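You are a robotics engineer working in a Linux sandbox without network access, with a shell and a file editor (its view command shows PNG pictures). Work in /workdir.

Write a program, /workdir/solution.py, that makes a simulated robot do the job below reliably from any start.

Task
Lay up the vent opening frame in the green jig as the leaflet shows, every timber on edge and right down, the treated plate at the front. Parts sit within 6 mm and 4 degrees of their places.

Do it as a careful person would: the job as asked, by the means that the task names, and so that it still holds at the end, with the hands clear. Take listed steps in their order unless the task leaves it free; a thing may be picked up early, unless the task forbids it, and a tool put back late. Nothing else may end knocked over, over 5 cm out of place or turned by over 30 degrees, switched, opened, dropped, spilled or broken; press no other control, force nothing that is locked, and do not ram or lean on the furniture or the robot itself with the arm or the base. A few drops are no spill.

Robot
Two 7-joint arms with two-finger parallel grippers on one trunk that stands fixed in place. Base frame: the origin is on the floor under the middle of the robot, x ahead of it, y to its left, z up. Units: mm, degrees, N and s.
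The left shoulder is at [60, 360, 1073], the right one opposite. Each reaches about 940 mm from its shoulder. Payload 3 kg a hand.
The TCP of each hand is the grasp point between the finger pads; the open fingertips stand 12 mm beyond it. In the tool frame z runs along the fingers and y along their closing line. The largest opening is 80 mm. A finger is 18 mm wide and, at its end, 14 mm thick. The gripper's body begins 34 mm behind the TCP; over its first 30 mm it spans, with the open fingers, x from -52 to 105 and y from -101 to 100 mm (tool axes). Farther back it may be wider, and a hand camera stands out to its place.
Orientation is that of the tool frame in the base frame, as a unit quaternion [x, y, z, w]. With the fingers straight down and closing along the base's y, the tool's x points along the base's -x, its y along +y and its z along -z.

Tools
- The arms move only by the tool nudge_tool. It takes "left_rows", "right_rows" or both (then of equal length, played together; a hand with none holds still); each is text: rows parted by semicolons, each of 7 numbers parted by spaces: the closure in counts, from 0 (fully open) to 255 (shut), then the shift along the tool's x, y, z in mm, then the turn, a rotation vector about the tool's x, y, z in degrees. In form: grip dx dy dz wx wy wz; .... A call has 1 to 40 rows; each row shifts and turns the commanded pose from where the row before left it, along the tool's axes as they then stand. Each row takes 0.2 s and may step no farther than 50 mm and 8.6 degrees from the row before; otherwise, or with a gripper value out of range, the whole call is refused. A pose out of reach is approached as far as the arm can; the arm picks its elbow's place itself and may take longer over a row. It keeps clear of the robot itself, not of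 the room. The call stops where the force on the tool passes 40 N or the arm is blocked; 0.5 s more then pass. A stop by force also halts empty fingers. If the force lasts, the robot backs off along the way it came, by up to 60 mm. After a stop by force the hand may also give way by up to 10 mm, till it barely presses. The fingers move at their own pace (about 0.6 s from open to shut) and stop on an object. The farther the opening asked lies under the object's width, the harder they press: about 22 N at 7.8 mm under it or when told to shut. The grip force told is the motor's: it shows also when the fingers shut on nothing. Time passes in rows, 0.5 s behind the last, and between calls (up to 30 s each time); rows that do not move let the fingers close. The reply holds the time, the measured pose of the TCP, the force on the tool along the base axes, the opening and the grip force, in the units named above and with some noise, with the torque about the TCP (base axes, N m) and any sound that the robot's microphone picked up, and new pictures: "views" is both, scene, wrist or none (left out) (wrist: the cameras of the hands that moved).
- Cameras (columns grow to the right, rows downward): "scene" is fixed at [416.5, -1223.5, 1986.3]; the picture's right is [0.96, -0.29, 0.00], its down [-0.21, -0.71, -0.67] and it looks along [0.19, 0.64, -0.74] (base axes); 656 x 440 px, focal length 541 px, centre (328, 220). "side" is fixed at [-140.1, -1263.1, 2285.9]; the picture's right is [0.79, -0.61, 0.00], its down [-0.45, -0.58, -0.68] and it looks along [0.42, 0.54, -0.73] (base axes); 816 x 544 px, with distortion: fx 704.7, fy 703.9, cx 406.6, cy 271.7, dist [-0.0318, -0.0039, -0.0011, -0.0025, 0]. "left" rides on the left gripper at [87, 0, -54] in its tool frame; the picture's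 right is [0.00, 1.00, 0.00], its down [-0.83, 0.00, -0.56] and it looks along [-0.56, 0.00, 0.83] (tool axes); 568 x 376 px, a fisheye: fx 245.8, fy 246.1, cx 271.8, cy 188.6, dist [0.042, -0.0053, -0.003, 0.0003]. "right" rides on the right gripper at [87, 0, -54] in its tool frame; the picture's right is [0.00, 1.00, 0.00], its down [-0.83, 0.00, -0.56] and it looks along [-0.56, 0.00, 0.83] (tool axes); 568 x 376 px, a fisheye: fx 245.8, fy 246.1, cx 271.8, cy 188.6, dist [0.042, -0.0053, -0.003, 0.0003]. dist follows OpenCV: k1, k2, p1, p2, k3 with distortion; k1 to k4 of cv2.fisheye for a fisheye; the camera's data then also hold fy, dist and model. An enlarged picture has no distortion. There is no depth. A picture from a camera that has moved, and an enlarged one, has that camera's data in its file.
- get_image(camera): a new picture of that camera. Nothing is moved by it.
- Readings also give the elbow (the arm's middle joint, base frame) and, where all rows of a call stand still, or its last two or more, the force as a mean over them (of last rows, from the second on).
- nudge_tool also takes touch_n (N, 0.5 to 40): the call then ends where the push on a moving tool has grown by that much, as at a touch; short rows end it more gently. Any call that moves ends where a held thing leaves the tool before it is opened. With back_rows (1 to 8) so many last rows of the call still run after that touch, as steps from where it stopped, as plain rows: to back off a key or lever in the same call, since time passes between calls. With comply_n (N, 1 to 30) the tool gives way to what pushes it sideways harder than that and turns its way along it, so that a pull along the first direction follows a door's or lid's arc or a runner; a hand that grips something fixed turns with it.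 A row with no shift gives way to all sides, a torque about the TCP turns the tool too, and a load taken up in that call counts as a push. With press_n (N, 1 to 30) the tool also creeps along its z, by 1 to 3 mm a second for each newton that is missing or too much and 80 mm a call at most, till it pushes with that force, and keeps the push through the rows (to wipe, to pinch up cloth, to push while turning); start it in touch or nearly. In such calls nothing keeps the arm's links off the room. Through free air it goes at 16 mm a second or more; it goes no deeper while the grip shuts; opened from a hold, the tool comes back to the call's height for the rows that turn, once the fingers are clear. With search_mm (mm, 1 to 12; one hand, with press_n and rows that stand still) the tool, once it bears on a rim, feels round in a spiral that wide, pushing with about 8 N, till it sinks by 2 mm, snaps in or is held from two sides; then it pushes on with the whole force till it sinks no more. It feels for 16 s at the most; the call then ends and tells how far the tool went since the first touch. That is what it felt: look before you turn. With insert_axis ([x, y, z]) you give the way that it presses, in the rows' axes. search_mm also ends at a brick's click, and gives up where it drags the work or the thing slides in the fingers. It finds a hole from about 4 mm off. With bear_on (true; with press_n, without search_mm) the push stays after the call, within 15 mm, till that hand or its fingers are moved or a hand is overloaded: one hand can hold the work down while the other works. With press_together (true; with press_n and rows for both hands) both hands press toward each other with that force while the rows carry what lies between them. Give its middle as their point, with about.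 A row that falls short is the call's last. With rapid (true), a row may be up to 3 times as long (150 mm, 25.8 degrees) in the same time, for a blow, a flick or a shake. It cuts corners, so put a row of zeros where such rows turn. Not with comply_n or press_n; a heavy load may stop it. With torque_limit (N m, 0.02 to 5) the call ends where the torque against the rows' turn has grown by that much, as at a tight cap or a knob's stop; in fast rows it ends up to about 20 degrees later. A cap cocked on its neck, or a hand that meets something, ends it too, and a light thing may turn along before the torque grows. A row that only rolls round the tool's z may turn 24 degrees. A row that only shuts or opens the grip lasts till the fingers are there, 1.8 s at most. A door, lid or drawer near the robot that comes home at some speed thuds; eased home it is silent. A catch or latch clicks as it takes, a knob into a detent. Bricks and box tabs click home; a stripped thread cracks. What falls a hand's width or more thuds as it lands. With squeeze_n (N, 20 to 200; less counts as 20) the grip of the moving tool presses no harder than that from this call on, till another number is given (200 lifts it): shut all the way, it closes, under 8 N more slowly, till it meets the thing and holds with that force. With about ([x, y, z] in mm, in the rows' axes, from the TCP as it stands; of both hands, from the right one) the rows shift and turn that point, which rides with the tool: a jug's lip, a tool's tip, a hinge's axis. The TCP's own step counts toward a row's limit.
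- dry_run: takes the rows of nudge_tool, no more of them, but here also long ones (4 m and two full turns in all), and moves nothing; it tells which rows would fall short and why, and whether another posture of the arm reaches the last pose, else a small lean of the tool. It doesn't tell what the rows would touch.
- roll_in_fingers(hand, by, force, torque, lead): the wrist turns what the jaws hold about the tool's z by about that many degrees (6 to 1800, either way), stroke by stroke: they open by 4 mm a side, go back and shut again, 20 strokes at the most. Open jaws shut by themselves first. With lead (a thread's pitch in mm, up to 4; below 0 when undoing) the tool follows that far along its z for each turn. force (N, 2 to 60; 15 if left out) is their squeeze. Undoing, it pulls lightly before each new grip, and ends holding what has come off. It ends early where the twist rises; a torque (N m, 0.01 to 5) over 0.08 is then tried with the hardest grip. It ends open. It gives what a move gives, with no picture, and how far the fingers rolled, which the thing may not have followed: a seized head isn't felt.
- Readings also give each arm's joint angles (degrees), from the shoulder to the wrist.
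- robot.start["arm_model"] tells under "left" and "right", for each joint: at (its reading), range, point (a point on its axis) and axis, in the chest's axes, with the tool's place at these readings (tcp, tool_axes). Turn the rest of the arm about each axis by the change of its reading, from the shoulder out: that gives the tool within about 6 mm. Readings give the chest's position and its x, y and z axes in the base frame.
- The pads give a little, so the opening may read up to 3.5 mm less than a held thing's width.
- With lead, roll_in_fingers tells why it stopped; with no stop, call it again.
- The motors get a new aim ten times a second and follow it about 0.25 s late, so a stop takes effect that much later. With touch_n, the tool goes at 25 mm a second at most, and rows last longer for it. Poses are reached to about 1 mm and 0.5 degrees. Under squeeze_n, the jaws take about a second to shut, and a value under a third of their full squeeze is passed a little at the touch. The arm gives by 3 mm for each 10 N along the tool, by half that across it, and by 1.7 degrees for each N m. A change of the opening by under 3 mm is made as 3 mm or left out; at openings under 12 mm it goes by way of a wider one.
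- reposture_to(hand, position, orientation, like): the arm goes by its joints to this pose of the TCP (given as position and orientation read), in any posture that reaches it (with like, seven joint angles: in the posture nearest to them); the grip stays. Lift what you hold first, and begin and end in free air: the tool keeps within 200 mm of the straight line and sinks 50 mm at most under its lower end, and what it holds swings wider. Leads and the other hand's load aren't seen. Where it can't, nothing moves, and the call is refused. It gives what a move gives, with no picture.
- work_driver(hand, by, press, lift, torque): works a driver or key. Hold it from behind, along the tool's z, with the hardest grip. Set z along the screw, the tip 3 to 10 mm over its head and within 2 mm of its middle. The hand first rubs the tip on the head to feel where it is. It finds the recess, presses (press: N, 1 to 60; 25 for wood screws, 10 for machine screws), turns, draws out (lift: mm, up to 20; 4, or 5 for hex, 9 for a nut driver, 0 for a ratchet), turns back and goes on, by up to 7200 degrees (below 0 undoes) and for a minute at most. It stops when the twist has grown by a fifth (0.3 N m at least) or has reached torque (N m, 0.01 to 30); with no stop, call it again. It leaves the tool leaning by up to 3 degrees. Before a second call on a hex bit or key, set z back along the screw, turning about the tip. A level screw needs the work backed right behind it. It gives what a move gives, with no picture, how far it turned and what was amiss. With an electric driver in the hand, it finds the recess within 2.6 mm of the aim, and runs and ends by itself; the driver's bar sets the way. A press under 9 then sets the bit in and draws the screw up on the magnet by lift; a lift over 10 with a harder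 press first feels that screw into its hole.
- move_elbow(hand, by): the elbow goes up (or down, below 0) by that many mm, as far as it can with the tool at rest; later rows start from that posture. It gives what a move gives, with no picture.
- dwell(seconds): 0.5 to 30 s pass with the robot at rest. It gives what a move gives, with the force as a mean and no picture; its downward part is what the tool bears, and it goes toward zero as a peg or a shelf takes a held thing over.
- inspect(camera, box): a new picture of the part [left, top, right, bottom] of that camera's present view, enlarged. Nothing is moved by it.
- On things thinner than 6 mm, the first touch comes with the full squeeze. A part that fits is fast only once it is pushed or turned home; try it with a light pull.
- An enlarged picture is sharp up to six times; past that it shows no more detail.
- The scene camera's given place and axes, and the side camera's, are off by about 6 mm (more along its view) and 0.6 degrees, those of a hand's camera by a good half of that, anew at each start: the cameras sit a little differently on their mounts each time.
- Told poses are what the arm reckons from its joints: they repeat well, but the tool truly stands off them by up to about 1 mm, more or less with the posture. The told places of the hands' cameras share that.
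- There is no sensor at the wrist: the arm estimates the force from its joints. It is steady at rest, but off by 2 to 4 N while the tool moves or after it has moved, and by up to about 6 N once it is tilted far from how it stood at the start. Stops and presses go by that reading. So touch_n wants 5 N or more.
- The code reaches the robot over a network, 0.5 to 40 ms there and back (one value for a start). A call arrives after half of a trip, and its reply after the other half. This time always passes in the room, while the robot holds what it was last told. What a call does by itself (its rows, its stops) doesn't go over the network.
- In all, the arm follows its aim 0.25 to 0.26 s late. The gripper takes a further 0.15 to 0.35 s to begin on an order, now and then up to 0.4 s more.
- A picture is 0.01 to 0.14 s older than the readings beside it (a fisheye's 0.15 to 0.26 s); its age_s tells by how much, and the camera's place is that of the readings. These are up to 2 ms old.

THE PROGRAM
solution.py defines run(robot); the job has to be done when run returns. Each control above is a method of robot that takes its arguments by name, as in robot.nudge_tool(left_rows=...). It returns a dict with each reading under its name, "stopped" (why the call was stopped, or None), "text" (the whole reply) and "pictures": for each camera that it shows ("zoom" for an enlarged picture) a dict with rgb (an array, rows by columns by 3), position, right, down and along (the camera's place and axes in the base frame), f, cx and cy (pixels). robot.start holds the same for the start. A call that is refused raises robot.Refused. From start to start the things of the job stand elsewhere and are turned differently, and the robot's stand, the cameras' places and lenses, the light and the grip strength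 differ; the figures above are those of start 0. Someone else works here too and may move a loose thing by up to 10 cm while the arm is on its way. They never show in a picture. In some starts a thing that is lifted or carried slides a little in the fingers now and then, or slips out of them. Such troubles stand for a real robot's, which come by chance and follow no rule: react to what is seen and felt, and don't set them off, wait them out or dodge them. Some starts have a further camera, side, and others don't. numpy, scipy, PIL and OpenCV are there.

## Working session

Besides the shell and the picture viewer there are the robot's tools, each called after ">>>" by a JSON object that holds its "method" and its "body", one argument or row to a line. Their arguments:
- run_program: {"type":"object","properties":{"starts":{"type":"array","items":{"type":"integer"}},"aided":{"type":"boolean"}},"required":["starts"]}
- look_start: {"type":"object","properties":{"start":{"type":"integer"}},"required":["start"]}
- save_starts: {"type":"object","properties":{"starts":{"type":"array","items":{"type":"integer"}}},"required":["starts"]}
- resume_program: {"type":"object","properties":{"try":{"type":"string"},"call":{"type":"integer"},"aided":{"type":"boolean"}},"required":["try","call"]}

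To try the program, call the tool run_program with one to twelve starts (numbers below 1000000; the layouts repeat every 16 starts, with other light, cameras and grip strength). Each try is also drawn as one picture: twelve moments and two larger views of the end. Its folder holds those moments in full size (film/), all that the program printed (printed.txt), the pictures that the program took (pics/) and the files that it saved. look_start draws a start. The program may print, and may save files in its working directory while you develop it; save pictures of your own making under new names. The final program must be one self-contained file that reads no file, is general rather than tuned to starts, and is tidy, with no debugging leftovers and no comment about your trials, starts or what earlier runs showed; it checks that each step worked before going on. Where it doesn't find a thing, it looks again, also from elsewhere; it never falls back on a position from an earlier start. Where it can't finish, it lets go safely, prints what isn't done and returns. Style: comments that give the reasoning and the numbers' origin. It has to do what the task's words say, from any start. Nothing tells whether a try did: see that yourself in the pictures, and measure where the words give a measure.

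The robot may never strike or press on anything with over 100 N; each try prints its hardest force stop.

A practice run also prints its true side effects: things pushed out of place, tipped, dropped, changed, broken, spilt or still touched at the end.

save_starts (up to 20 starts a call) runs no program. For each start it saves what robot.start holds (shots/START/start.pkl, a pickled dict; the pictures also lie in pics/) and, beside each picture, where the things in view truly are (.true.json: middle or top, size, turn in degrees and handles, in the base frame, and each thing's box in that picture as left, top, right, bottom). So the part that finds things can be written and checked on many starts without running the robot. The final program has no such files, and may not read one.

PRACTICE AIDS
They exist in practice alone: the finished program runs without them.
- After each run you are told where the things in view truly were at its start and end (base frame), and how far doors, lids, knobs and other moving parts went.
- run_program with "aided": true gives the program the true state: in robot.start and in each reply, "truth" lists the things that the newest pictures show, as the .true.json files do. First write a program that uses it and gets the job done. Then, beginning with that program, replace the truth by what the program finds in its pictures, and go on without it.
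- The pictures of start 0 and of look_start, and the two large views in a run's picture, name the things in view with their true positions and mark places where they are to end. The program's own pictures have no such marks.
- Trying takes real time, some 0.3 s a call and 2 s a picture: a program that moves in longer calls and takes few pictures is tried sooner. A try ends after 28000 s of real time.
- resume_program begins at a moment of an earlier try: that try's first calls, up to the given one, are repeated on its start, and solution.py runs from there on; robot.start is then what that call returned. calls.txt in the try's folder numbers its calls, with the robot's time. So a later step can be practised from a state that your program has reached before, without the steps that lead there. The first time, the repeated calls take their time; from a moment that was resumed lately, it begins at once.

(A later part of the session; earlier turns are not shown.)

>>> {"method": "run_program", "body": {
  "starts": [40,41,42,43,44,45],
  "aided": true
}}

```text
start 40: the program ran to its end; ended at 4906 s after 2848 calls; force stops 0; side effects: none; picture: runs/026_start40/film.png
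truly, at the start (base frame, mm): treated sole plate middle [756.0, 260.0, 844.0], turned 0.0 degrees; top plate middle [796.0, -566.0, 844.0], turned 0.0 degrees; king stud middle [621.0, 191.0, 844.0], turned 1.0 degrees; king stud middle [819.0, -483.0, 844.0], turned 4.0 degrees; header piece middle [677.0, 351.0, 844.0], turned 2.0 degrees; header piece middle [751.0, -647.0, 844.0], turned -3.0 degrees; jack stud middle [615.0, 456.0, 844.0], turned 5.0 degrees; jack stud middle [923.0, 438.0, 844.0], turned 15.0 degrees; cripple block middle [840.0, 181.0, 844.0], turned -1.0 degrees; cripple block middle [619.0, -483.0, 844.0], turned 4.0 degrees; cripple block middle [487.0, -521.0, 844.0], turned -23.0 degrees; rough sill middle [684.0, -758.0, 844.0], turned -1.0 degrees
truly, at the end (base frame, mm): treated sole plate middle [548.0, -150.0, 862.0], turned -90.0 degrees; top plate middle [873.0, -151.0, 862.0], turned 90.0 degrees; king stud middle [711.0, 73.0, 862.0], turned 0.0 degrees; king stud middle [712.0, -372.0, 862.0], turned 0.0 degrees; header piece middle [797.0, -150.0, 862.0], turned 90.0 degrees; header piece middle [835.0, -150.0, 862.0], turned 90.0 degrees; jack stud middle [671.0, 33.0, 862.0], turned 0.0 degrees; jack stud middle [673.0, -334.0, 862.0], turned 0.0 degrees; cripple block middle [602.0, -6.0, 862.0], turned -180.0 degrees; cripple block middle [480.0, 230.0, 819.0], turned -109.0 degrees; cripple block middle [602.0, -295.0, 862.0], turned 0.0 degrees; rough sill middle [684.0, -758.0, 844.0], turned -1.0 degrees
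Looking again, as FORCED drop
Looking again, as a timber isn't where it was
Looking again, as FORCED drop
Looking again, as FORCED drop
Looking again, as FORCED drop
Looking again, as the fingers met something
Looking again, as FORCED drop
Looking again, as the fingers didn't find the timber's sides
Stopped, as too many moves have failed
Not in place: cripple, sill
[330] MISHAP FORCED drop [-185.  352.   75.]
[427] MISHAP FORCED drop [-71. 448.  73.]
[508] MISHAP FORCED drop [ -77. -140.  162.]
[765] MISHAP the fingers met something [-83. -32.  57.]
[803] MISHAP FORCED drop [-132.  127.  133.]
[1816] MISHAP the fingers didn't find the timber's sides [-205.  380.    1.]
[2844] STUCK too many moves have failed
[2848] END 4468s real, 640 views, open 2

start 41: the program ran to its end; ended at 1158 s after 678 calls; force stops 0; side effects: vf crip1 on the floor; picture: runs/026_start41/film.png
truly, at the start (base frame, mm): treated sole plate middle [778.0, 270.0, 844.0], turned 3.0 degrees; top plate middle [684.0, -545.0, 844.0], turned -1.0 degrees; king stud middle [588.0, 170.0, 844.0], turned 2.0 degrees; king stud middle [835.0, -478.0, 844.0], turned 1.0 degrees; header piece middle [690.0, 343.0, 844.0], turned 2.0 degrees; header piece middle [711.0, -641.0, 844.0], turned 0.0 degrees; jack stud middle [564.0, 446.0, 844.0], turned -24.0 degrees; jack stud middle [783.0, 458.0, 844.0], turned -27.0 degrees; cripple block middle [818.0, 184.0, 844.0], turned 9.0 degrees; cripple block middle [621.0, -479.0, 844.0], turned -8.0 degrees; cripple block middle [488.0, -470.0, 844.0], turned -18.0 degrees; rough sill middle [655.0, -743.0, 844.0], turned 1.0 degrees
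truly, at the end (base frame, mm): treated sole plate middle [549.0, -150.0, 862.0], turned -90.0 degrees; top plate middle [874.0, -149.0, 862.0], turned 90.0 degrees; king stud middle [716.0, 219.0, 819.0], turned -16.0 degrees; king stud middle [711.0, -372.0, 862.0], turned 0.0 degrees; header piece middle [690.0, 347.0, 844.0], turned 2.0 degrees; header piece middle [711.0, -641.0, 844.0], turned 0.0 degrees; jack stud middle [564.0, 446.0, 844.0], turned -24.0 degrees; jack stud middle [783.0, 458.0, 844.0], turned -27.0 degrees; cripple block middle [569.0, 931.0, 19.0], turned 91.0 degrees; cripple block middle [621.0, -479.0, 844.0], turned -8.0 degrees; cripple block middle [488.0, -470.0, 844.0], turned -18.0 degrees; rough sill middle [655.0, -743.0, 844.0], turned 1.0 degrees
Looking again, as FORCED drop
Looking again, as a timber isn't where it was
Looking again, as FORCED drop
Looking again, as FORCED drop
Stopped, as not found: cripple
Not in place: king stud, header, header, jack stud, jack stud, cripple, cripple, cripple, sill
[198] MISHAP FORCED drop [-14. 231. 174.]
[323] FAKE move [-11.5  37.6   0. ]
[334] MISHAP a timber isn't where it was [-87. 397.  26.]
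[365] MISHAP FORCED drop [  2. 219. 174.]
[467] MISHAP FORCED drop [-203.  399.  115.]
[674] STUCK not found: cripple
[678] END 1205s real, 178 views, open 9

start 42: the program ran to its end; ended at 5151 s after 3014 calls; force stops 4, the hardest at 40 N; side effects: none; picture: runs/026_start42/film.png
truly, at the start (base frame, mm): treated sole plate middle [732.0, 265.0, 844.0], turned -1.0 degrees; top plate middle [785.0, -558.0, 844.0], turned -4.0 degrees; king stud middle [631.0, 188.0, 844.0], turned -1.0 degrees; king stud middle [837.0, -472.0, 844.0], turned 0.0 degrees; header piece middle [691.0, 335.0, 844.0], turned -1.0 degrees; header piece middle [700.0, -650.0, 844.0], turned 0.0 degrees; jack stud middle [546.0, 426.0, 844.0], turned -3.0 degrees; jack stud middle [801.0, 446.0, 844.0], turned -21.0 degrees; cripple block middle [845.0, 187.0, 844.0], turned -6.0 degrees; cripple block middle [634.0, -464.0, 844.0], turned -1.0 degrees; cripple block middle [486.0, -489.0, 844.0], turned 3.0 degrees; rough sill middle [665.0, -742.0, 844.0], turned 7.0 degrees
truly, at the end (base frame, mm): treated sole plate middle [548.0, -151.0, 862.0], turned -90.0 degrees; top plate middle [872.0, -150.0, 862.0], turned 90.0 degrees; king stud middle [710.0, 73.0, 862.0], turned 0.0 degrees; king stud middle [711.0, -372.0, 862.0], turned 0.0 degrees; header piece middle [795.0, -150.0, 862.0], turned -90.0 degrees; header piece middle [834.0, -150.0, 862.0], turned 90.0 degrees; jack stud middle [672.0, -334.0, 862.0], turned 0.0 degrees; jack stud middle [673.0, 33.0, 862.0], turned 0.0 degrees; cripple block middle [845.0, 186.0, 844.0], turned -3.0 degrees; cripple block middle [568.0, -532.0, 819.0], turned 90.0 degrees; cripple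 block middle [602.0, -295.0, 862.0], turned 0.0 degrees; rough sill middle [665.0, -742.0, 844.0], turned 7.0 degrees
Looking again, as FORCED drop
Looking again, as FORCED drop
Looking again, as the fingers met something
Looking again, as FORCED drop
Looking again, as a timber isn't where it was
Looking again, as FORCED drop
Looking again, as a timber isn't where it was
Looking again, as a timber isn't where it was
Looking again, as FORCED drop
Stopped, as too many moves have failed
Not in place: cripple, cripple, sill
[293] MISHAP FORCED drop [-124. -352.   75.]
[538] MISHAP a timber isn't where it was [ 166. -376.   -3.]
[768] MISHAP FORCED drop [-118.  407.   74.]
[872] MISHAP a timber isn't where it was [-43. 422.   1.]
[1053] MISHAP a timber isn't where it was [-41. 454.  -0.]
[1438] MISHAP FORCED drop [-41. 180. 173.]
[3011] STUCK too many moves have failed
[3014] END 4620s real, 704 views, open 3

start 43: the program ran to its end; ended at 885 s after 512 calls; force stops 0; side effects: none; picture: runs/026_start43/film.png
truly, at the start (base frame, mm): treated sole plate middle [694.0, 262.0, 844.0], turned -2.0 degrees; top plate middle [775.0, -552.0, 844.0], turned 2.0 degrees; king stud middle [635.0, 190.0, 844.0], turned 0.0 degrees; king stud middle [823.0, -470.0, 844.0], turned -1.0 degrees; header piece middle [652.0, 335.0, 844.0], turned 0.0 degrees; header piece middle [822.0, -637.0, 844.0], turned 3.0 degrees; jack stud middle [608.0, 409.0, 844.0], turned -3.0 degrees; jack stud middle [844.0, 455.0, 844.0], turned 9.0 degrees; cripple block middle [847.0, 171.0, 844.0], turned -13.0 degrees; cripple block middle [593.0, -463.0, 844.0], turned 1.0 degrees; cripple block middle [482.0, -466.0, 844.0], turned 0.0 degrees; rough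 sill middle [685.0, -742.0, 844.0], turned 9.0 degrees
truly, at the end (base frame, mm): treated sole plate middle [548.0, -151.0, 863.0], turned -90.0 degrees; top plate middle [875.0, -150.0, 863.0], turned 90.0 degrees; king stud middle [711.0, 73.0, 862.0], turned 0.0 degrees; king stud middle [711.0, -372.0, 862.0], turned 0.0 degrees; header piece middle [652.0, 335.0, 844.0], turned 0.0 degrees; header piece middle [853.0, -306.0, 936.0], turned 103.0 degrees; jack stud middle [608.0, 409.0, 844.0], turned -3.0 degrees; jack stud middle [844.0, 455.0, 844.0], turned 9.0 degrees; cripple block middle [847.0, 171.0, 844.0], turned -13.0 degrees; cripple block middle [593.0, -463.0, 844.0], turned 1.0 degrees; cripple block middle [482.0, -466.0, 844.0], turned 0.0 degrees; rough sill middle [685.0, -742.0, 844.0], turned 9.0 degrees
Looking again, as a timber isn't where it was
Looking again, as FORCED drop
Looking again, as a timber isn't where it was
Stopped, as not found: header
Not in place: header, header, jack stud, jack stud, cripple, cripple, cripple, sill
[150] FAKE move [ 2.6 -7.4  0. ]
[159] MISHAP a timber isn't where it was [ 114. -328.   26.]
[254] MISHAP FORCED drop [ 94. -85. 173.]
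[294] MISHAP a timber isn't where it was [-157.  -12.  133.]
[509] STUCK not found: header
[512] END 991s real, 140 views, open 8

start 44: the program ran to its end; ended at 4378 s after 2698 calls; force stops 0; side effects: none; picture: runs/026_start44/film.png
truly, at the start (base frame, mm): treated sole plate middle [751.0, 264.0, 844.0], turned -2.0 degrees; top plate middle [745.0, -565.0, 844.0], turned -3.0 degrees; king stud middle [647.0, 185.0, 844.0], turned 7.0 degrees; king stud middle [818.0, -465.0, 844.0], turned 0.0 degrees; header piece middle [789.0, 334.0, 844.0], turned 0.0 degrees; header piece middle [698.0, -653.0, 844.0], turned 0.0 degrees; jack stud middle [560.0, 426.0, 844.0], turned -13.0 degrees; jack stud middle [919.0, 440.0, 844.0], turned -18.0 degrees; cripple block middle [850.0, 187.0, 844.0], turned -14.0 degrees; cripple block middle [612.0, -469.0, 844.0], turned -1.0 degrees; cripple block middle [486.0, -488.0, 844.0], turned -6.0 degrees; rough sill middle [747.0, -711.0, 844.0], turned 1.0 degrees
truly, at the end (base frame, mm): treated sole plate middle [548.0, -150.0, 862.0], turned -90.0 degrees; top plate middle [873.0, -149.0, 862.0], turned -90.0 degrees; king stud middle [711.0, 71.0, 862.0], turned 0.0 degrees; king stud middle [712.0, -372.0, 862.0], turned 0.0 degrees; header piece middle [796.0, -150.0, 862.0], turned 90.0 degrees; header piece middle [835.0, -150.0, 862.0], turned -90.0 degrees; jack stud middle [673.0, 33.0, 862.0], turned 0.0 degrees; jack stud middle [673.0, -333.0, 862.0], turned 0.0 degrees; cripple block middle [602.0, -7.0, 862.0], turned 0.0 degrees; cripple block middle [506.0, -606.0, 819.0], turned 0.0 degrees; cripple block middle [603.0, -294.0, 862.0], turned -1.0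 degrees; rough sill middle [705.0, -711.0, 844.0], turned 30.0 degrees
Looking again, as a timber isn't where it was
Looking again, as FORCED drop
Looking again, as FORCED drop
Looking again, as FORCED drop
Looking again, as FORCED drop
Looking again, as FORCED drop
Looking again, as there is no way to carry a timber
Stopped, as too many moves have failed
Not in place: cripple, sill
[158] MISHAP FORCED drop [149.   1. 178.]
[350] MISHAP FORCED drop [   1. -218.  174.]
[509] MISHAP FORCED drop [   4. -236.  164.]
[571] MISHAP FORCED drop [  14. -153.  167.]
[613] MISHAP FORCED drop [  32. -162.  172.]
[678] MISHAP there is no way to carry a timber [  50. -349.  123.]
[2695] STUCK too many moves have failed
[2698] END 4091s real, 586 views, open 2

start 45: the program ran to its end; ended at 4503 s after 2876 calls; force stops 4, the hardest at 40 N; side effects: none; picture: runs/026_start45/film.png
truly, at the start (base frame, mm): treated sole plate middle [704.0, 265.0, 844.0], turned 0.0 degrees; top plate middle [732.0, -538.0, 844.0], turned 0.0 degrees; king stud middle [651.0, 188.0, 844.0], turned -4.0 degrees; king stud middle [849.0, -461.0, 844.0], turned 0.0 degrees; header piece middle [732.0, 334.0, 844.0], turned -3.0 degrees; header piece middle [763.0, -601.0, 844.0], turned -2.0 degrees; jack stud middle [610.0, 461.0, 844.0], turned 16.0 degrees; jack stud middle [879.0, 433.0, 844.0], turned 20.0 degrees; cripple block middle [913.0, 172.0, 844.0], turned -6.0 degrees; cripple block middle [629.0, -461.0, 844.0], turned 0.0 degrees; cripple block middle [523.0, -478.0, 844.0], turned 11.0 degrees; rough sill middle [624.0, -740.0, 844.0], turned 13.0 degrees
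truly, at the end (base frame, mm): treated sole plate middle [549.0, -149.0, 862.0], turned -90.0 degrees; top plate middle [874.0, -149.0, 862.0], turned 90.0 degrees; king stud middle [711.0, 73.0, 862.0], turned 0.0 degrees; king stud middle [818.0, -498.0, 819.0], turned 0.0 degrees; header piece middle [732.0, 334.0, 844.0], turned -3.0 degrees; header piece middle [681.0, -326.0, 926.0], turned 6.0 degrees; jack stud middle [610.0, 461.0, 844.0], turned 16.0 degrees; jack stud middle [879.0, 433.0, 844.0], turned 20.0 degrees; cripple block middle [702.0, 415.0, 844.0], turned 15.0 degrees; cripple block middle [626.0, -465.0, 844.0], turned -6.0 degrees; cripple block middle [523.0, -478.0, 844.0], turned 11.0 degrees; rough sill middle [624.0, -740.0, 844.0], turned 13.0 degrees
Looking again, as FORCED drop
Looking again, as FORCED drop
Looking again, as a timber isn't where it was
Looking again, as a timber isn't where it was
Looking again, as a timber isn't where it was
Looking again, as a timber isn't where it was
Looking again, as a timber isn't where it was
Looking again, as a timber isn't where it was
Looking again, as a timber isn't where it was
Stopped, as too many moves have failed
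Not in place: king stud, header, header, jack stud, jack stud, cripple, cripple, cripple, sill
[962] MISHAP a timber isn't where it was [-38. -92. 108.]
[1124] MISHAP a timber isn't where it was [-30. -86. 108.]
[1183] MISHAP a timber isn't where it was [ -27. -126.  108.]
[1368] MISHAP a timber isn't where it was [ -22. -137.  108.]
[1865] MISHAP a timber isn't where it was [  26. -182.  108.]
[2138] MISHAP a timber isn't where it was [  17. -147.  106.]
[2871] STUCK too many moves have failed
[2876] END 4022s real, 736 views, open 9
```

```bash
cd /workdir; wc -l tmp/b_a.txt; grep -E "STROKE|MISHAP|loose|PICK|missing \['" runs/026_start40/log.txt | cut -c1-190 | sed -n '1,110p'
```

```text
301 tmp/b_a.txt
  89   143 PICK left sole plate [ 45.9 409.8  26.5] h0.1 t0.0 err [-0.1 -0.2  0.5] yaw 0.1 truetilt 0 d18 L0 u0 o52 r0 -> slot [-162.    -2.1  174.5]
 119   194 PICK right top plate [  83.9 -416.2   26.5] h-0.2 t0.0 err [-2.1 -0.2  0.5] yaw -0.2 truetilt 0 d18 L-10 u0 o52 r9 -> slot [151.8   2.  176.9]
 135   226 MISHAP FORCED drop [ 124. -170.  168.]
 153   251   loose top plate [ 127.  -242.8  100.3] h-81.8 t13.8 err [-1.   0.2  1.3] yaw 0.2 truetilt 14
 153   251 PICK right top plate [ 127.  -242.8  100.3] h-81.8 t13.8 err [-1.   0.2  1.3] yaw 0.2 truetilt 14 d18 L10 u0 o52 r9 -> slot [151.8   2.  176.9]
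 189   322 PICK right king stud [ 107.8 -333.6   26.5] h4.3 t0.0 err [-1.2 -0.6  0.5] yaw 0.3 truetilt 0 d18 L0 u0 o52 r0 -> slot [   0.8 -219.   174.4]
 220   377 PICK left king stud [-89.7 341.1  26.5] h0.5 t0.0 err [-0.7  0.1  0.5] yaw -0.5 truetilt 0 d18 L0 u0 o52 r0 -> slot [  0.8 219.  174.4]
 252   431 PICK right header [  39.1 -496.7   26.5] h177.3 t0.0 err [-1.9  0.3  0.5] yaw 0.3 truetilt 0 d18 L0 u0 o52 r3 -> slot [ 89.6   1.7 175.4]
 290   508 PICK left header [-25.5 491.7  26.5] h1.5 t0.0 err [ 7.5 -9.3  0.5] yaw -0.5 truetilt 0 d18 L0 u0 o52 r0 -> bench [-205.4  381.4   26.5]
 299   524 MISHAP a timber isn't where it was [-26. 492.  26.]
 316   551   loose header [-33.4 500.7  26.5] h1.5 t0.0 err [-0.4 -0.3  0.5] yaw -0.5 truetilt 0
 316   551 PICK left header [-33.4 500.7  26.5] h1.5 t0.0 err [-0.4 -0.3  0.5] yaw -0.5 truetilt 0 d18 L0 u0 o52 r0 -> bench [-185.4  351.4   26.5]
 330   580 MISHAP FORCED drop [-185.  352.   75.]
 348   606   loose header [-128.5  405.1   26.5] h-179.8 t0.0 err [-0.5  0.1  0.5] yaw 0.2 truetilt 0
 348   606 PICK right header [-128.5  405.1   26.5] h-179.8 t0.0 err [-0.5  0.1  0.5] yaw 0.2 truetilt 0 d12 L-10 u0 o52 r0 -> slot [ 80.    1.7 174.4]
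 380   670 PICK left jack stud [-96.5 605.4  26.5] h4.5 t0.0 err [-1.5 -0.6  0.5] yaw -0.5 truetilt 0 d12 L0 u0 o52 r0 -> slot [-39.5 179.  174.3]
 412   731 PICK left jack stud [211.  587.5  26.5] h14.6 t0.0 err [-2.  -0.5  0.5] yaw -0.4 truetilt 0 d18 L20 u-10 o52 r0 -> bench [-205.4  381.4   26.5]
 427   755 MISHAP FORCED drop [-71. 448.  73.]
 445   788   loose jack stud [ 13.6 492.5  26.5] h-165.0 t0.0 err [-0.4 -0.5  0.5] yaw 0.0 truetilt 0
 445   788 PICK left jack stud [ 13.6 492.5  26.5] h-165.0 t0.0 err [-0.4 -0.5  0.5] yaw 0.0 truetilt 0 d18 L0 u0 o52 r0 -> bench [-205.4  381.4   26.5]
 465   825 PICK right jack stud [-205.   381.5   26.5] h-165.0 t0.0 err [-0.   0.5  0.5] yaw -0.0 truetilt 0 d12 L0 u0 o52 r0 -> slot [ -39.5 -179.   174.3]
 496   882 PICK right cripple [ -92.4 -333.2   26.5] h3.6 t0.0 err [-1.4 -0.2  0.5] yaw -0.4 truetilt 0 d8 L0 u0 o80 r0 -> slot [ -76.  -140.   162.5]
 508   912 MISHAP FORCED drop [ -77. -140.  162.]
 526   940   loose cripple [-101.   -68.6   57. ] h0.1 t90.0 err [-1.  -0.6 -0. ] yaw 0.1 truetilt 90
 526   940 STROKE right drag cost 0 cripple [-101.   -68.6   57. ] h0.1 t90.0 err [-1.  -0.6 -0. ] yaw 0.1 truetilt 90 from [-101.   -68.6   88.2] to [-81.  -68.6  88.2]
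 557   989   loose cripple [-91.  -69.2  57. ] h1.3 t90.0 err [-1.  -0.2 -0. ] yaw -0.7 truetilt 90
 557   989 STROKE right drag cost 31 cripple [-91.  -69.2  57. ] h1.3 t90.0 err [-1.  -0.2 -0. ] yaw -0.7 truetilt 90 from [-91.  -69.2  88.2] to [-71.  -68.7  88.2]
 588  1038   loose cripple [-90.7 -69.1  57. ] h1.8 t90.0 err [-1.7 -0.1 -0. ] yaw -0.2 truetilt 90
 588  1038 STROKE left drag cost 25 cripple [-90.7 -69.1  57. ] h1.8 t90.0 err [-1.7 -0.1 -0. ] yaw -0.2 truetilt 90 from [-89.1 -69.   91.1] to [-44.1 -67.6  91.1]
 623  1106   loose cripple [-91.7 -69.1  57. ] h2.1 t90.0 err [-1.7 -0.1  0. ] yaw 0.1 truetilt 90
 623  1106 STROKE right drag cost 27 cripple [-91.7 -69.1  57. ] h2.1 t90.0 err [-1.7 -0.1  0. ] yaw 0.1 truetilt 90 from [-91.7 -69.1  88.2] to [-93.3 -24.1  88.2]
 654  1152   loose cripple [-92.9 -37.7  57. ] h-178.5 t90.0 err [-0.9  0.3  0. ] yaw -0.5 truetilt 90
 654  1152 STROKE right rake cost 2 cripple [-92.9 -37.7  57. ] h-178.5 t90.0 err [-0.9  0.3  0. ] yaw -0.5 truetilt 90 from [-91.8 -82.8  86.8] to [ -90.4 -135.8   65.2]
 685  1207   loose cripple [-99.3 -29.3  57. ] h-6.3 t90.0 err [-2.3  0.7  0. ] yaw -0.3 truetilt 90
 685  1207 STROKE right drag cost 2 cripple [-99.3 -29.3  57. ] h-6.3 t90.0 err [-2.3  0.7  0. ] yaw -0.3 truetilt 90 from [-99.3 -29.3  88.2] to [-79.4 -31.5  88.2]
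 719  1267   loose cripple [-97.1 -30.1  57. ] h-6.7 t90.0 err [-1.1 -0.1  0. ] yaw -0.7 truetilt 90
 719  1267 STROKE right drag cost 43 cripple [-97.1 -30.1  57. ] h-6.7 t90.0 err [-1.1 -0.1  0. ] yaw -0.7 truetilt 90 from [-97.1 -30.1  88.2] to [-77.2 -32.5  88.2]
 750  1312   loose cripple [-83.1 -32.7  57. ] h-6.5 t90.0 err [-1.1  0.3 -0. ] yaw -0.5 truetilt 90
 750  1312 PICK right cripple [-83.1 -32.7  57. ] h-6.5 t90.0 err [-1.1  0.3 -0. ] yaw -0.5 truetilt 90 d44 L69 u0 o76 r0 -> bench [ -65.4 -353.6    1. ]
 765  1335 MISHAP the fingers met something [-83. -32.  57.]
 782  1354   loose cripple [-82.9 -32.9  57. ] h173.7 t90.0 err [-0.9  0.1 -0. ] yaw -0.3 truetilt 90
 782  1354 PICK left cripple [-82.9 -32.9  57. ] h173.7 t90.0 err [-0.9  0.1 -0. ] yaw -0.3 truetilt 90 d44 L66 u0 o80 r0 -> bench [-205.4  366.4    1. ]
 803  1397 MISHAP FORCED drop [-132.  127.  133.]
 823  1435   loose cripple [-63.1  23.3  53.9] h179.2 t85.4 err [-2.1  0.3  0.9] yaw -0.8 truetilt 85
 823  1435 STROKE right drag cost 0 cripple [-63.1  23.3  53.9] h179.2 t85.4 err [-2.1  0.3  0.9] yaw -0.8 truetilt 85 from [-54.1  21.5  82.7] to [-71.6  21.7  92.2]
 854  1483   loose cripple [-62.9  23.6  52.5] h180.0 t89.8 err [-1.9 -0.4  0.5] yaw -0.0 truetilt 90
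 854  1483 STROKE right drag cost 42 cripple [-62.9  23.6  52.5] h180.0 t89.8 err [-1.9 -0.4  0.5] yaw -0.0 truetilt 90 from [-53.8  23.6  81.4] to [-71.4  23.7  90.9]
 885  1527   loose cripple [-62.8  23.3  52.9] h179.9 t89.7 err [-1.8 -0.7  0.9] yaw -0.1 truetilt 90
 885  1527 STROKE right drag cost 43 cripple [-62.8  23.3  52.9] h179.9 t89.7 err [-1.8 -0.7  0.9] yaw -0.1 truetilt 90 from [-54.1  23.2  82. ] to [-54.1   3.2  82. ]
 916  1571   loose cripple [-62.7  22.2  52.4] h179.7 t87.4 err [-1.7  0.2  0.4] yaw -0.3 truetilt 87
 916  1571 STROKE left drag cost 46 cripple [-62.7  22.2  52.4] h179.7 t87.4 err [-1.7  0.2  0.4] yaw -0.3 truetilt 87 from [-48.5  21.2  83.4] to [-48.8 -23.8  83.4]
 951  1636   loose cripple [-62.8  22.5  52.4] h178.7 t80.4 err [-1.8 -0.5 -0.6] yaw -1.3 truetilt 81
 951  1636 PICK right cripple [-224.6 -370.9   26.5] h156.6 t0.0 err [-1.6  0.1  0.5] yaw -0.4 truetilt 0 d12 L0 u0 o80 r0 -> slot [ -76.  -140.   162.5]
 980  1704 PICK left cripple [129.1 329.8  26.5] h-1.0 t0.0 err [-0.9 -1.2  0.5] yaw -0.0 truetilt 0 d8 L20 u0 o80 r0 -> slot [-76.  140.  162.5]
1013  1788 STROKE right drag cost 71 cripple [-62.8  22.5  52.4] h178.7 t80.4 err [-1.8 -0.5 -0.6] yaw -1.3 truetilt 81 from [-54.6  18.8  81.4] to [-92.2  19.6 100. ]
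1044  1830   loose cripple [-74.5  21.4  58.2] h-0.7 t80.7 err [-0.5 -0.6  1.2] yaw 0.3 truetilt 80
1044  1830 PICK left cripple [-74.5  21.4  58.2] h-0.7 t80.7 err [-0.5 -0.6  1.2] yaw 0.3 truetilt 80 d44 L66 u-0 o80 r0 -> bench [-205.4  366.4    1. ]
1069  1882 STROKE left rake cost 2 cripple [-205.2  366.3    1. ] h-0.0 t90.0 err [-0.2  0.3  0. ] yaw 0.0 truetilt 90 from [-205.2  411.9   30. ] to [-205.2  464.4    8.2]
1103  1933   loose cripple [-205.8  360.8    1. ] h0.4 t90.0 err [-0.8 -0.2  0. ] yaw -0.6 truetilt 90
1103  1933 STROKE left rake cost 39 cripple [-205.8  360.8    1. ] h0.4 t90.0 err [-0.8 -0.2  0. ] yaw -0.6 truetilt 90 from [-210.7  406.4   30. ] to [-211.   458.9    8.2]
1138  1985   loose cripple [-205.9  361.     1. ] h0.3 t90.0 err [-0.9 -0.   0. ] yaw 0.3 truetilt 90
1138  1985 PICK left cripple [-205.9  361.     1. ] h0.3 t90.0 err [-0.9 -0.   0. ] yaw 0.3 truetilt 90 d44 L69 u-0 o80 r0 -> bench [-185.4  366.4    1. ]
1165  2030 STROKE left rake cost 44 cripple [-184.7  366.5    1. ] h-0.0 t90.0 err [-0.7  0.5  0. ] yaw 0.0 truetilt 90 from [-182.5  412.1   30. ] to [-182.5  464.6    8.2]
1199  2081   loose cripple [-186.3  361.5    1. ] h-0.8 t90.0 err [-1.3 -0.5  0. ] yaw 0.2 truetilt 90
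1199  2081 PICK left cripple [-186.3  361.5    1. ] h-0.8 t90.0 err [-1.3 -0.5  0. ] yaw 0.2 truetilt 90 d44 L73 u0 o80 r0 -> bench [-205.4  366.4    1. ]
1223  2118 STROKE left rake cost 2 cripple [-205.2  366.7    1. ] h-60.0 t90.0 err [-0.2  0.7  0. ] yaw -0.0 truetilt 90 from [-165.6  389.5   30. ] to [-120.2  415.7    8.2]
1257  2164   loose cripple [-204.4  366.7    1. ] h-59.6 t90.0 err [-1.4 -0.3  0. ] yaw 0.4 truetilt 90
1257  2164 STROKE left rake cost 45 cripple [-204.4  366.7    1. ] h-59.6 t90.0 err [-1.4 -0.3  0. ] yaw 0.4 truetilt 90 from [-167.3  393.7   30. ] to [-122.1  420.3    8.2]
1290  2211   loose cripple [-207.5  364.6    1. ] h-58.8 t90.0 err [-0.5 -0.4  0. ] yaw 0.2 truetilt 90
1290  2211 PICK left cripple [-207.5  364.6    1. ] h-58.8 t90.0 err [-0.5 -0.4  0. ] yaw 0.2 truetilt 90 d44 L-69 u0 o80 r0 -> bench [-185.4  366.4    1. ]
1314  2248 STROKE left rake cost 47 cripple [-185.1  365.8    1. ] h-60.0 t90.0 err [-0.1  0.8  0. ] yaw -0.0 truetilt 90 from [-144.4  386.7   30. ] to [-99.  412.9   8.2]
1348  2307   loose cripple [-190.8  363.3    1. ] h-60.2 t90.0 err [-0.8  0.3  0. ] yaw -0.2 truetilt 90
1348  2307 PICK left cripple [-190.8  363.3    1. ] h-60.2 t90.0 err [-0.8  0.3  0. ] yaw -0.2 truetilt 90 d44 L73 u0 o80 r0 -> bench [-205.4  381.4    1. ]
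1372  2342 STROKE left rake cost 3 cripple [-205.6  381.6    1. ] h-90.0 t90.0 err [-0.6  0.6  0. ] yaw -0.0 truetilt 90 from [-159.9  381.6   30. ] to [-107.5  381.6    8.2]
1406  2397   loose cripple [-205.5  381.8    1. ] h-90.3 t90.0 err [-0.5 -0.2  0. ] yaw -0.3 truetilt 90
1406  2397 STROKE left rake cost 47 cripple [-205.5  381.8    1. ] h-90.3 t90.0 err [-0.5 -0.2  0. ] yaw -0.3 truetilt 90 from [-159.9  386.1   30. ] to [-107.4  385.8    8.2]
1439  2451   loose cripple [-211.   381.3    1. ] h-90.0 t90.0 err [-1.  -0.7  0. ] yaw -0.0 truetilt 90
1439  2451 PICK left cripple [-211.   381.3    1. ] h-90.0 t90.0 err [-1.  -0.7  0. ] yaw -0.0 truetilt 90 d44 L-69 u0 o80 r0 -> bench [-205.4  381.4    1. ]
1463  2488 STROKE left rake cost 49 cripple [-205.   381.5    1. ] h-105.0 t90.0 err [-0.   0.5  0. ] yaw -0.0 truetilt 90 from [-162.9  361.    32.6] to [-112.2  347.4   10.9]
1499  2554   loose cripple [-210.  382.    1.] h-104.3 t90.0 err [-1. -0.  0.] yaw 0.7 truetilt 90
1499  2554 STROKE left rake cost 85 cripple [-210.  382.    1.] h-104.3 t90.0 err [-1. -0.  0.] yaw 0.7 truetilt 90 from [-168.2  359.8   32.6] to [-117.3  346.8   10.9]
1532  2611   loose cripple [-212.9  387.5    1. ] h70.8 t90.0 err [-0.9  0.5 -0. ] yaw -0.2 truetilt 90
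1532  2611 PICK left cripple [-212.9  387.5    1. ] h70.8 t90.0 err [-0.9  0.5 -0. ] yaw -0.2 truetilt 90 d44 L-69 u0 o80 r0 -> bench [-205.4  366.4    1. ]
1556  2654 PICK left cripple [-205.4  366.     1. ] h75.0 t90.0 err [-0.4 -0.   0. ] yaw 0.0 truetilt 90 d44 L80 u0 o80 r0 -> bench [-185.4  366.4    1. ]
1581  2693 STROKE left rake cost 34 cripple [-185.1  365.9    1. ] h75.0 t90.0 err [-0.1 -0.1  0. ] yaw 0.0 truetilt 90 from [-142.4  346.3   34.6] to [-91.7 332.7  12.8]
1616  2752   loose cripple [-190.1  364.2    1. ] h76.3 t90.0 err [-1.1 -0.8  0. ] yaw -0.7 truetilt 90
1616  2752 PICK left cripple [-190.1  364.2    1. ] h76.3 t90.0 err [-1.1 -0.8  0. ] yaw -0.7 truetilt 90 d44 L-73 u0 o80 r0 -> bench [-205.4  351.4    1. ]
1640  2787 STROKE left rake cost 14 cripple [-206.5  351.2    1. ] h90.0 t90.0 err [-0.5  0.2  0. ] yaw 0.0 truetilt 90 from [-160.5  340.    32.6] to [-108.1  340.    10.9]
1674  2841   loose cripple [-211.1  352.1    1. ] h89.0 t90.0 err [-1.1  0.1  0. ] yaw 0.0 truetilt 90
1674  2841 STROKE left rake cost 54 cripple [-211.1  352.1    1. ] h89.0 t90.0 err [-1.1  0.1  0. ] yaw 0.0 truetilt 90 from [-165.3  340.2   32.6] to [-112.8  339.3   10.9]
1707  2898   loose cripple [-215.7  350.2    1. ] h90.7 t90.0 err [-0.7  0.2  0. ] yaw -0.3 truetilt 90
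1707  2898 STROKE left rake cost 82 cripple [-215.7  350.2    1. ] h90.7 t90.0 err [-0.7  0.2  0. ] yaw -0.3 truetilt 90 from [-169.5  335.1   32.6] to [-117.   335.7   10.9]
1740  2956   loose cripple [-221.2  351.4    1. ] h89.1 t90.0 err [-1.2 -0.6  0. ] yaw 0.1 truetilt 90
1740  2956 STROKE left rake cost 103 cripple [-221.2  351.4    1. ] h89.1 t90.0 err [-1.2 -0.6  0. ] yaw 0.1 truetilt 90 from [-175.3  344.    32.6] to [-122.8  343.1   10.9]
1773  3017   loose cripple [-222.9  352.1    1. ] h89.3 t90.0 err [-0.9  0.1  0. ] yaw 0.3 truetilt 90
1773  3017 PICK left cripple [-222.9  352.1    1. ] h89.3 t90.0 err [-0.9  0.1  0. ] yaw 0.3 truetilt 90 d44 L73 u0 o80 r0 -> bench [-205.4  381.4    1. ]
1797  3062 PICK left cripple [-204.2  381.2    1. ] h180.0 t90.0 err [-0.2  1.2  0. ] yaw 0.0 truetilt 90 d44 L69 u0 o80 r0 -> bench [-165.4  351.4    1. ]
1816  3086 MISHAP the fingers didn't find the timber's sides [-205.  380.    1.]
1833  3108   loose cripple [-162.9  325.     1. ] h-1.1 t90.0 err [-0.9  0.  -0. ] yaw -0.1 truetilt 90
1833  3108 STROKE left rake cost 0 cripple [-162.9  325.     1. ] h-1.1 t90.0 err [-0.9  0.  -0. ] yaw -0.1 truetilt 90 from [-162.   370.1   30.8] to [-161.   423.1    9.2]
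1866  3160   loose cripple [-173.9  331.5   -1.7] h21.5 t89.9 err [-0.9 -1.5 -2.7] yaw -0.5 truetilt 90
1866  3160 STROKE right rake cost 0 cripple [-173.9  331.5   -1.7] h21.5 t89.9 err [-0.9 -1.5 -2.7] yaw -0.5 truetilt 90 from [-190.4  373.5   28. ] to [-209.8  422.7    6.4]
1903  3226   loose cripple [-153.2  327.5    2.8] h10.0 t88.1 err [-0.2 -0.5  1.8] yaw 0.0 truetilt 90
1903  3226 STROKE right rake cost 32 cripple [-153.2  327.5    2.8] h10.0 t88.1 err [-0.2 -0.5  1.8] yaw 0.0 truetilt 90 from [-172.8  370.4   30.4] to [-179.6  421.7    8.6]
1941  3296   loose cripple [-144.1  325.9    1. ] h3.4 t90.0 err [-1.1 -0.1 -0. ] yaw -0.6 truetilt 90
1941  3296 STROKE right rake cost 50 cripple [-144.1  325.9    1. ] h3.4 t90.0 err [-1.1 -0.1 -0. ] yaw -0.6 truetilt 90 from [-134.5  372.8   34.6] to [-137.6  425.2   12.8]
1978  3370   loose cripple [-140.3  322.3    1. ] h4.0 t90.0 err [-1.3  0.3 -0. ] yaw 0.0 truetilt 90
1978  3370 PICK left cripple [-140.3  322.3    1. ] h4.0 t90.0 err [-1.3  0.3 -0. ] yaw 0.0 truetilt 90 d44 L69 u-0 o80 r0 -> bench [-165.4  351.4    1. ]
2002  3406 STROKE left rake cost 43 cripple [-165.2  351.2    1. ] h-0.0 t90.0 err [-0.2  0.2  0. ] yaw 0.0 truetilt 90 from [-163.   396.9   30. ] to [-163.   449.4    8.2]
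2036  3458   loose cripple [-166.3  348.5    1. ] h-0.9 t90.0 err [-1.3 -0.5  0. ] yaw 0.1 truetilt 90
```

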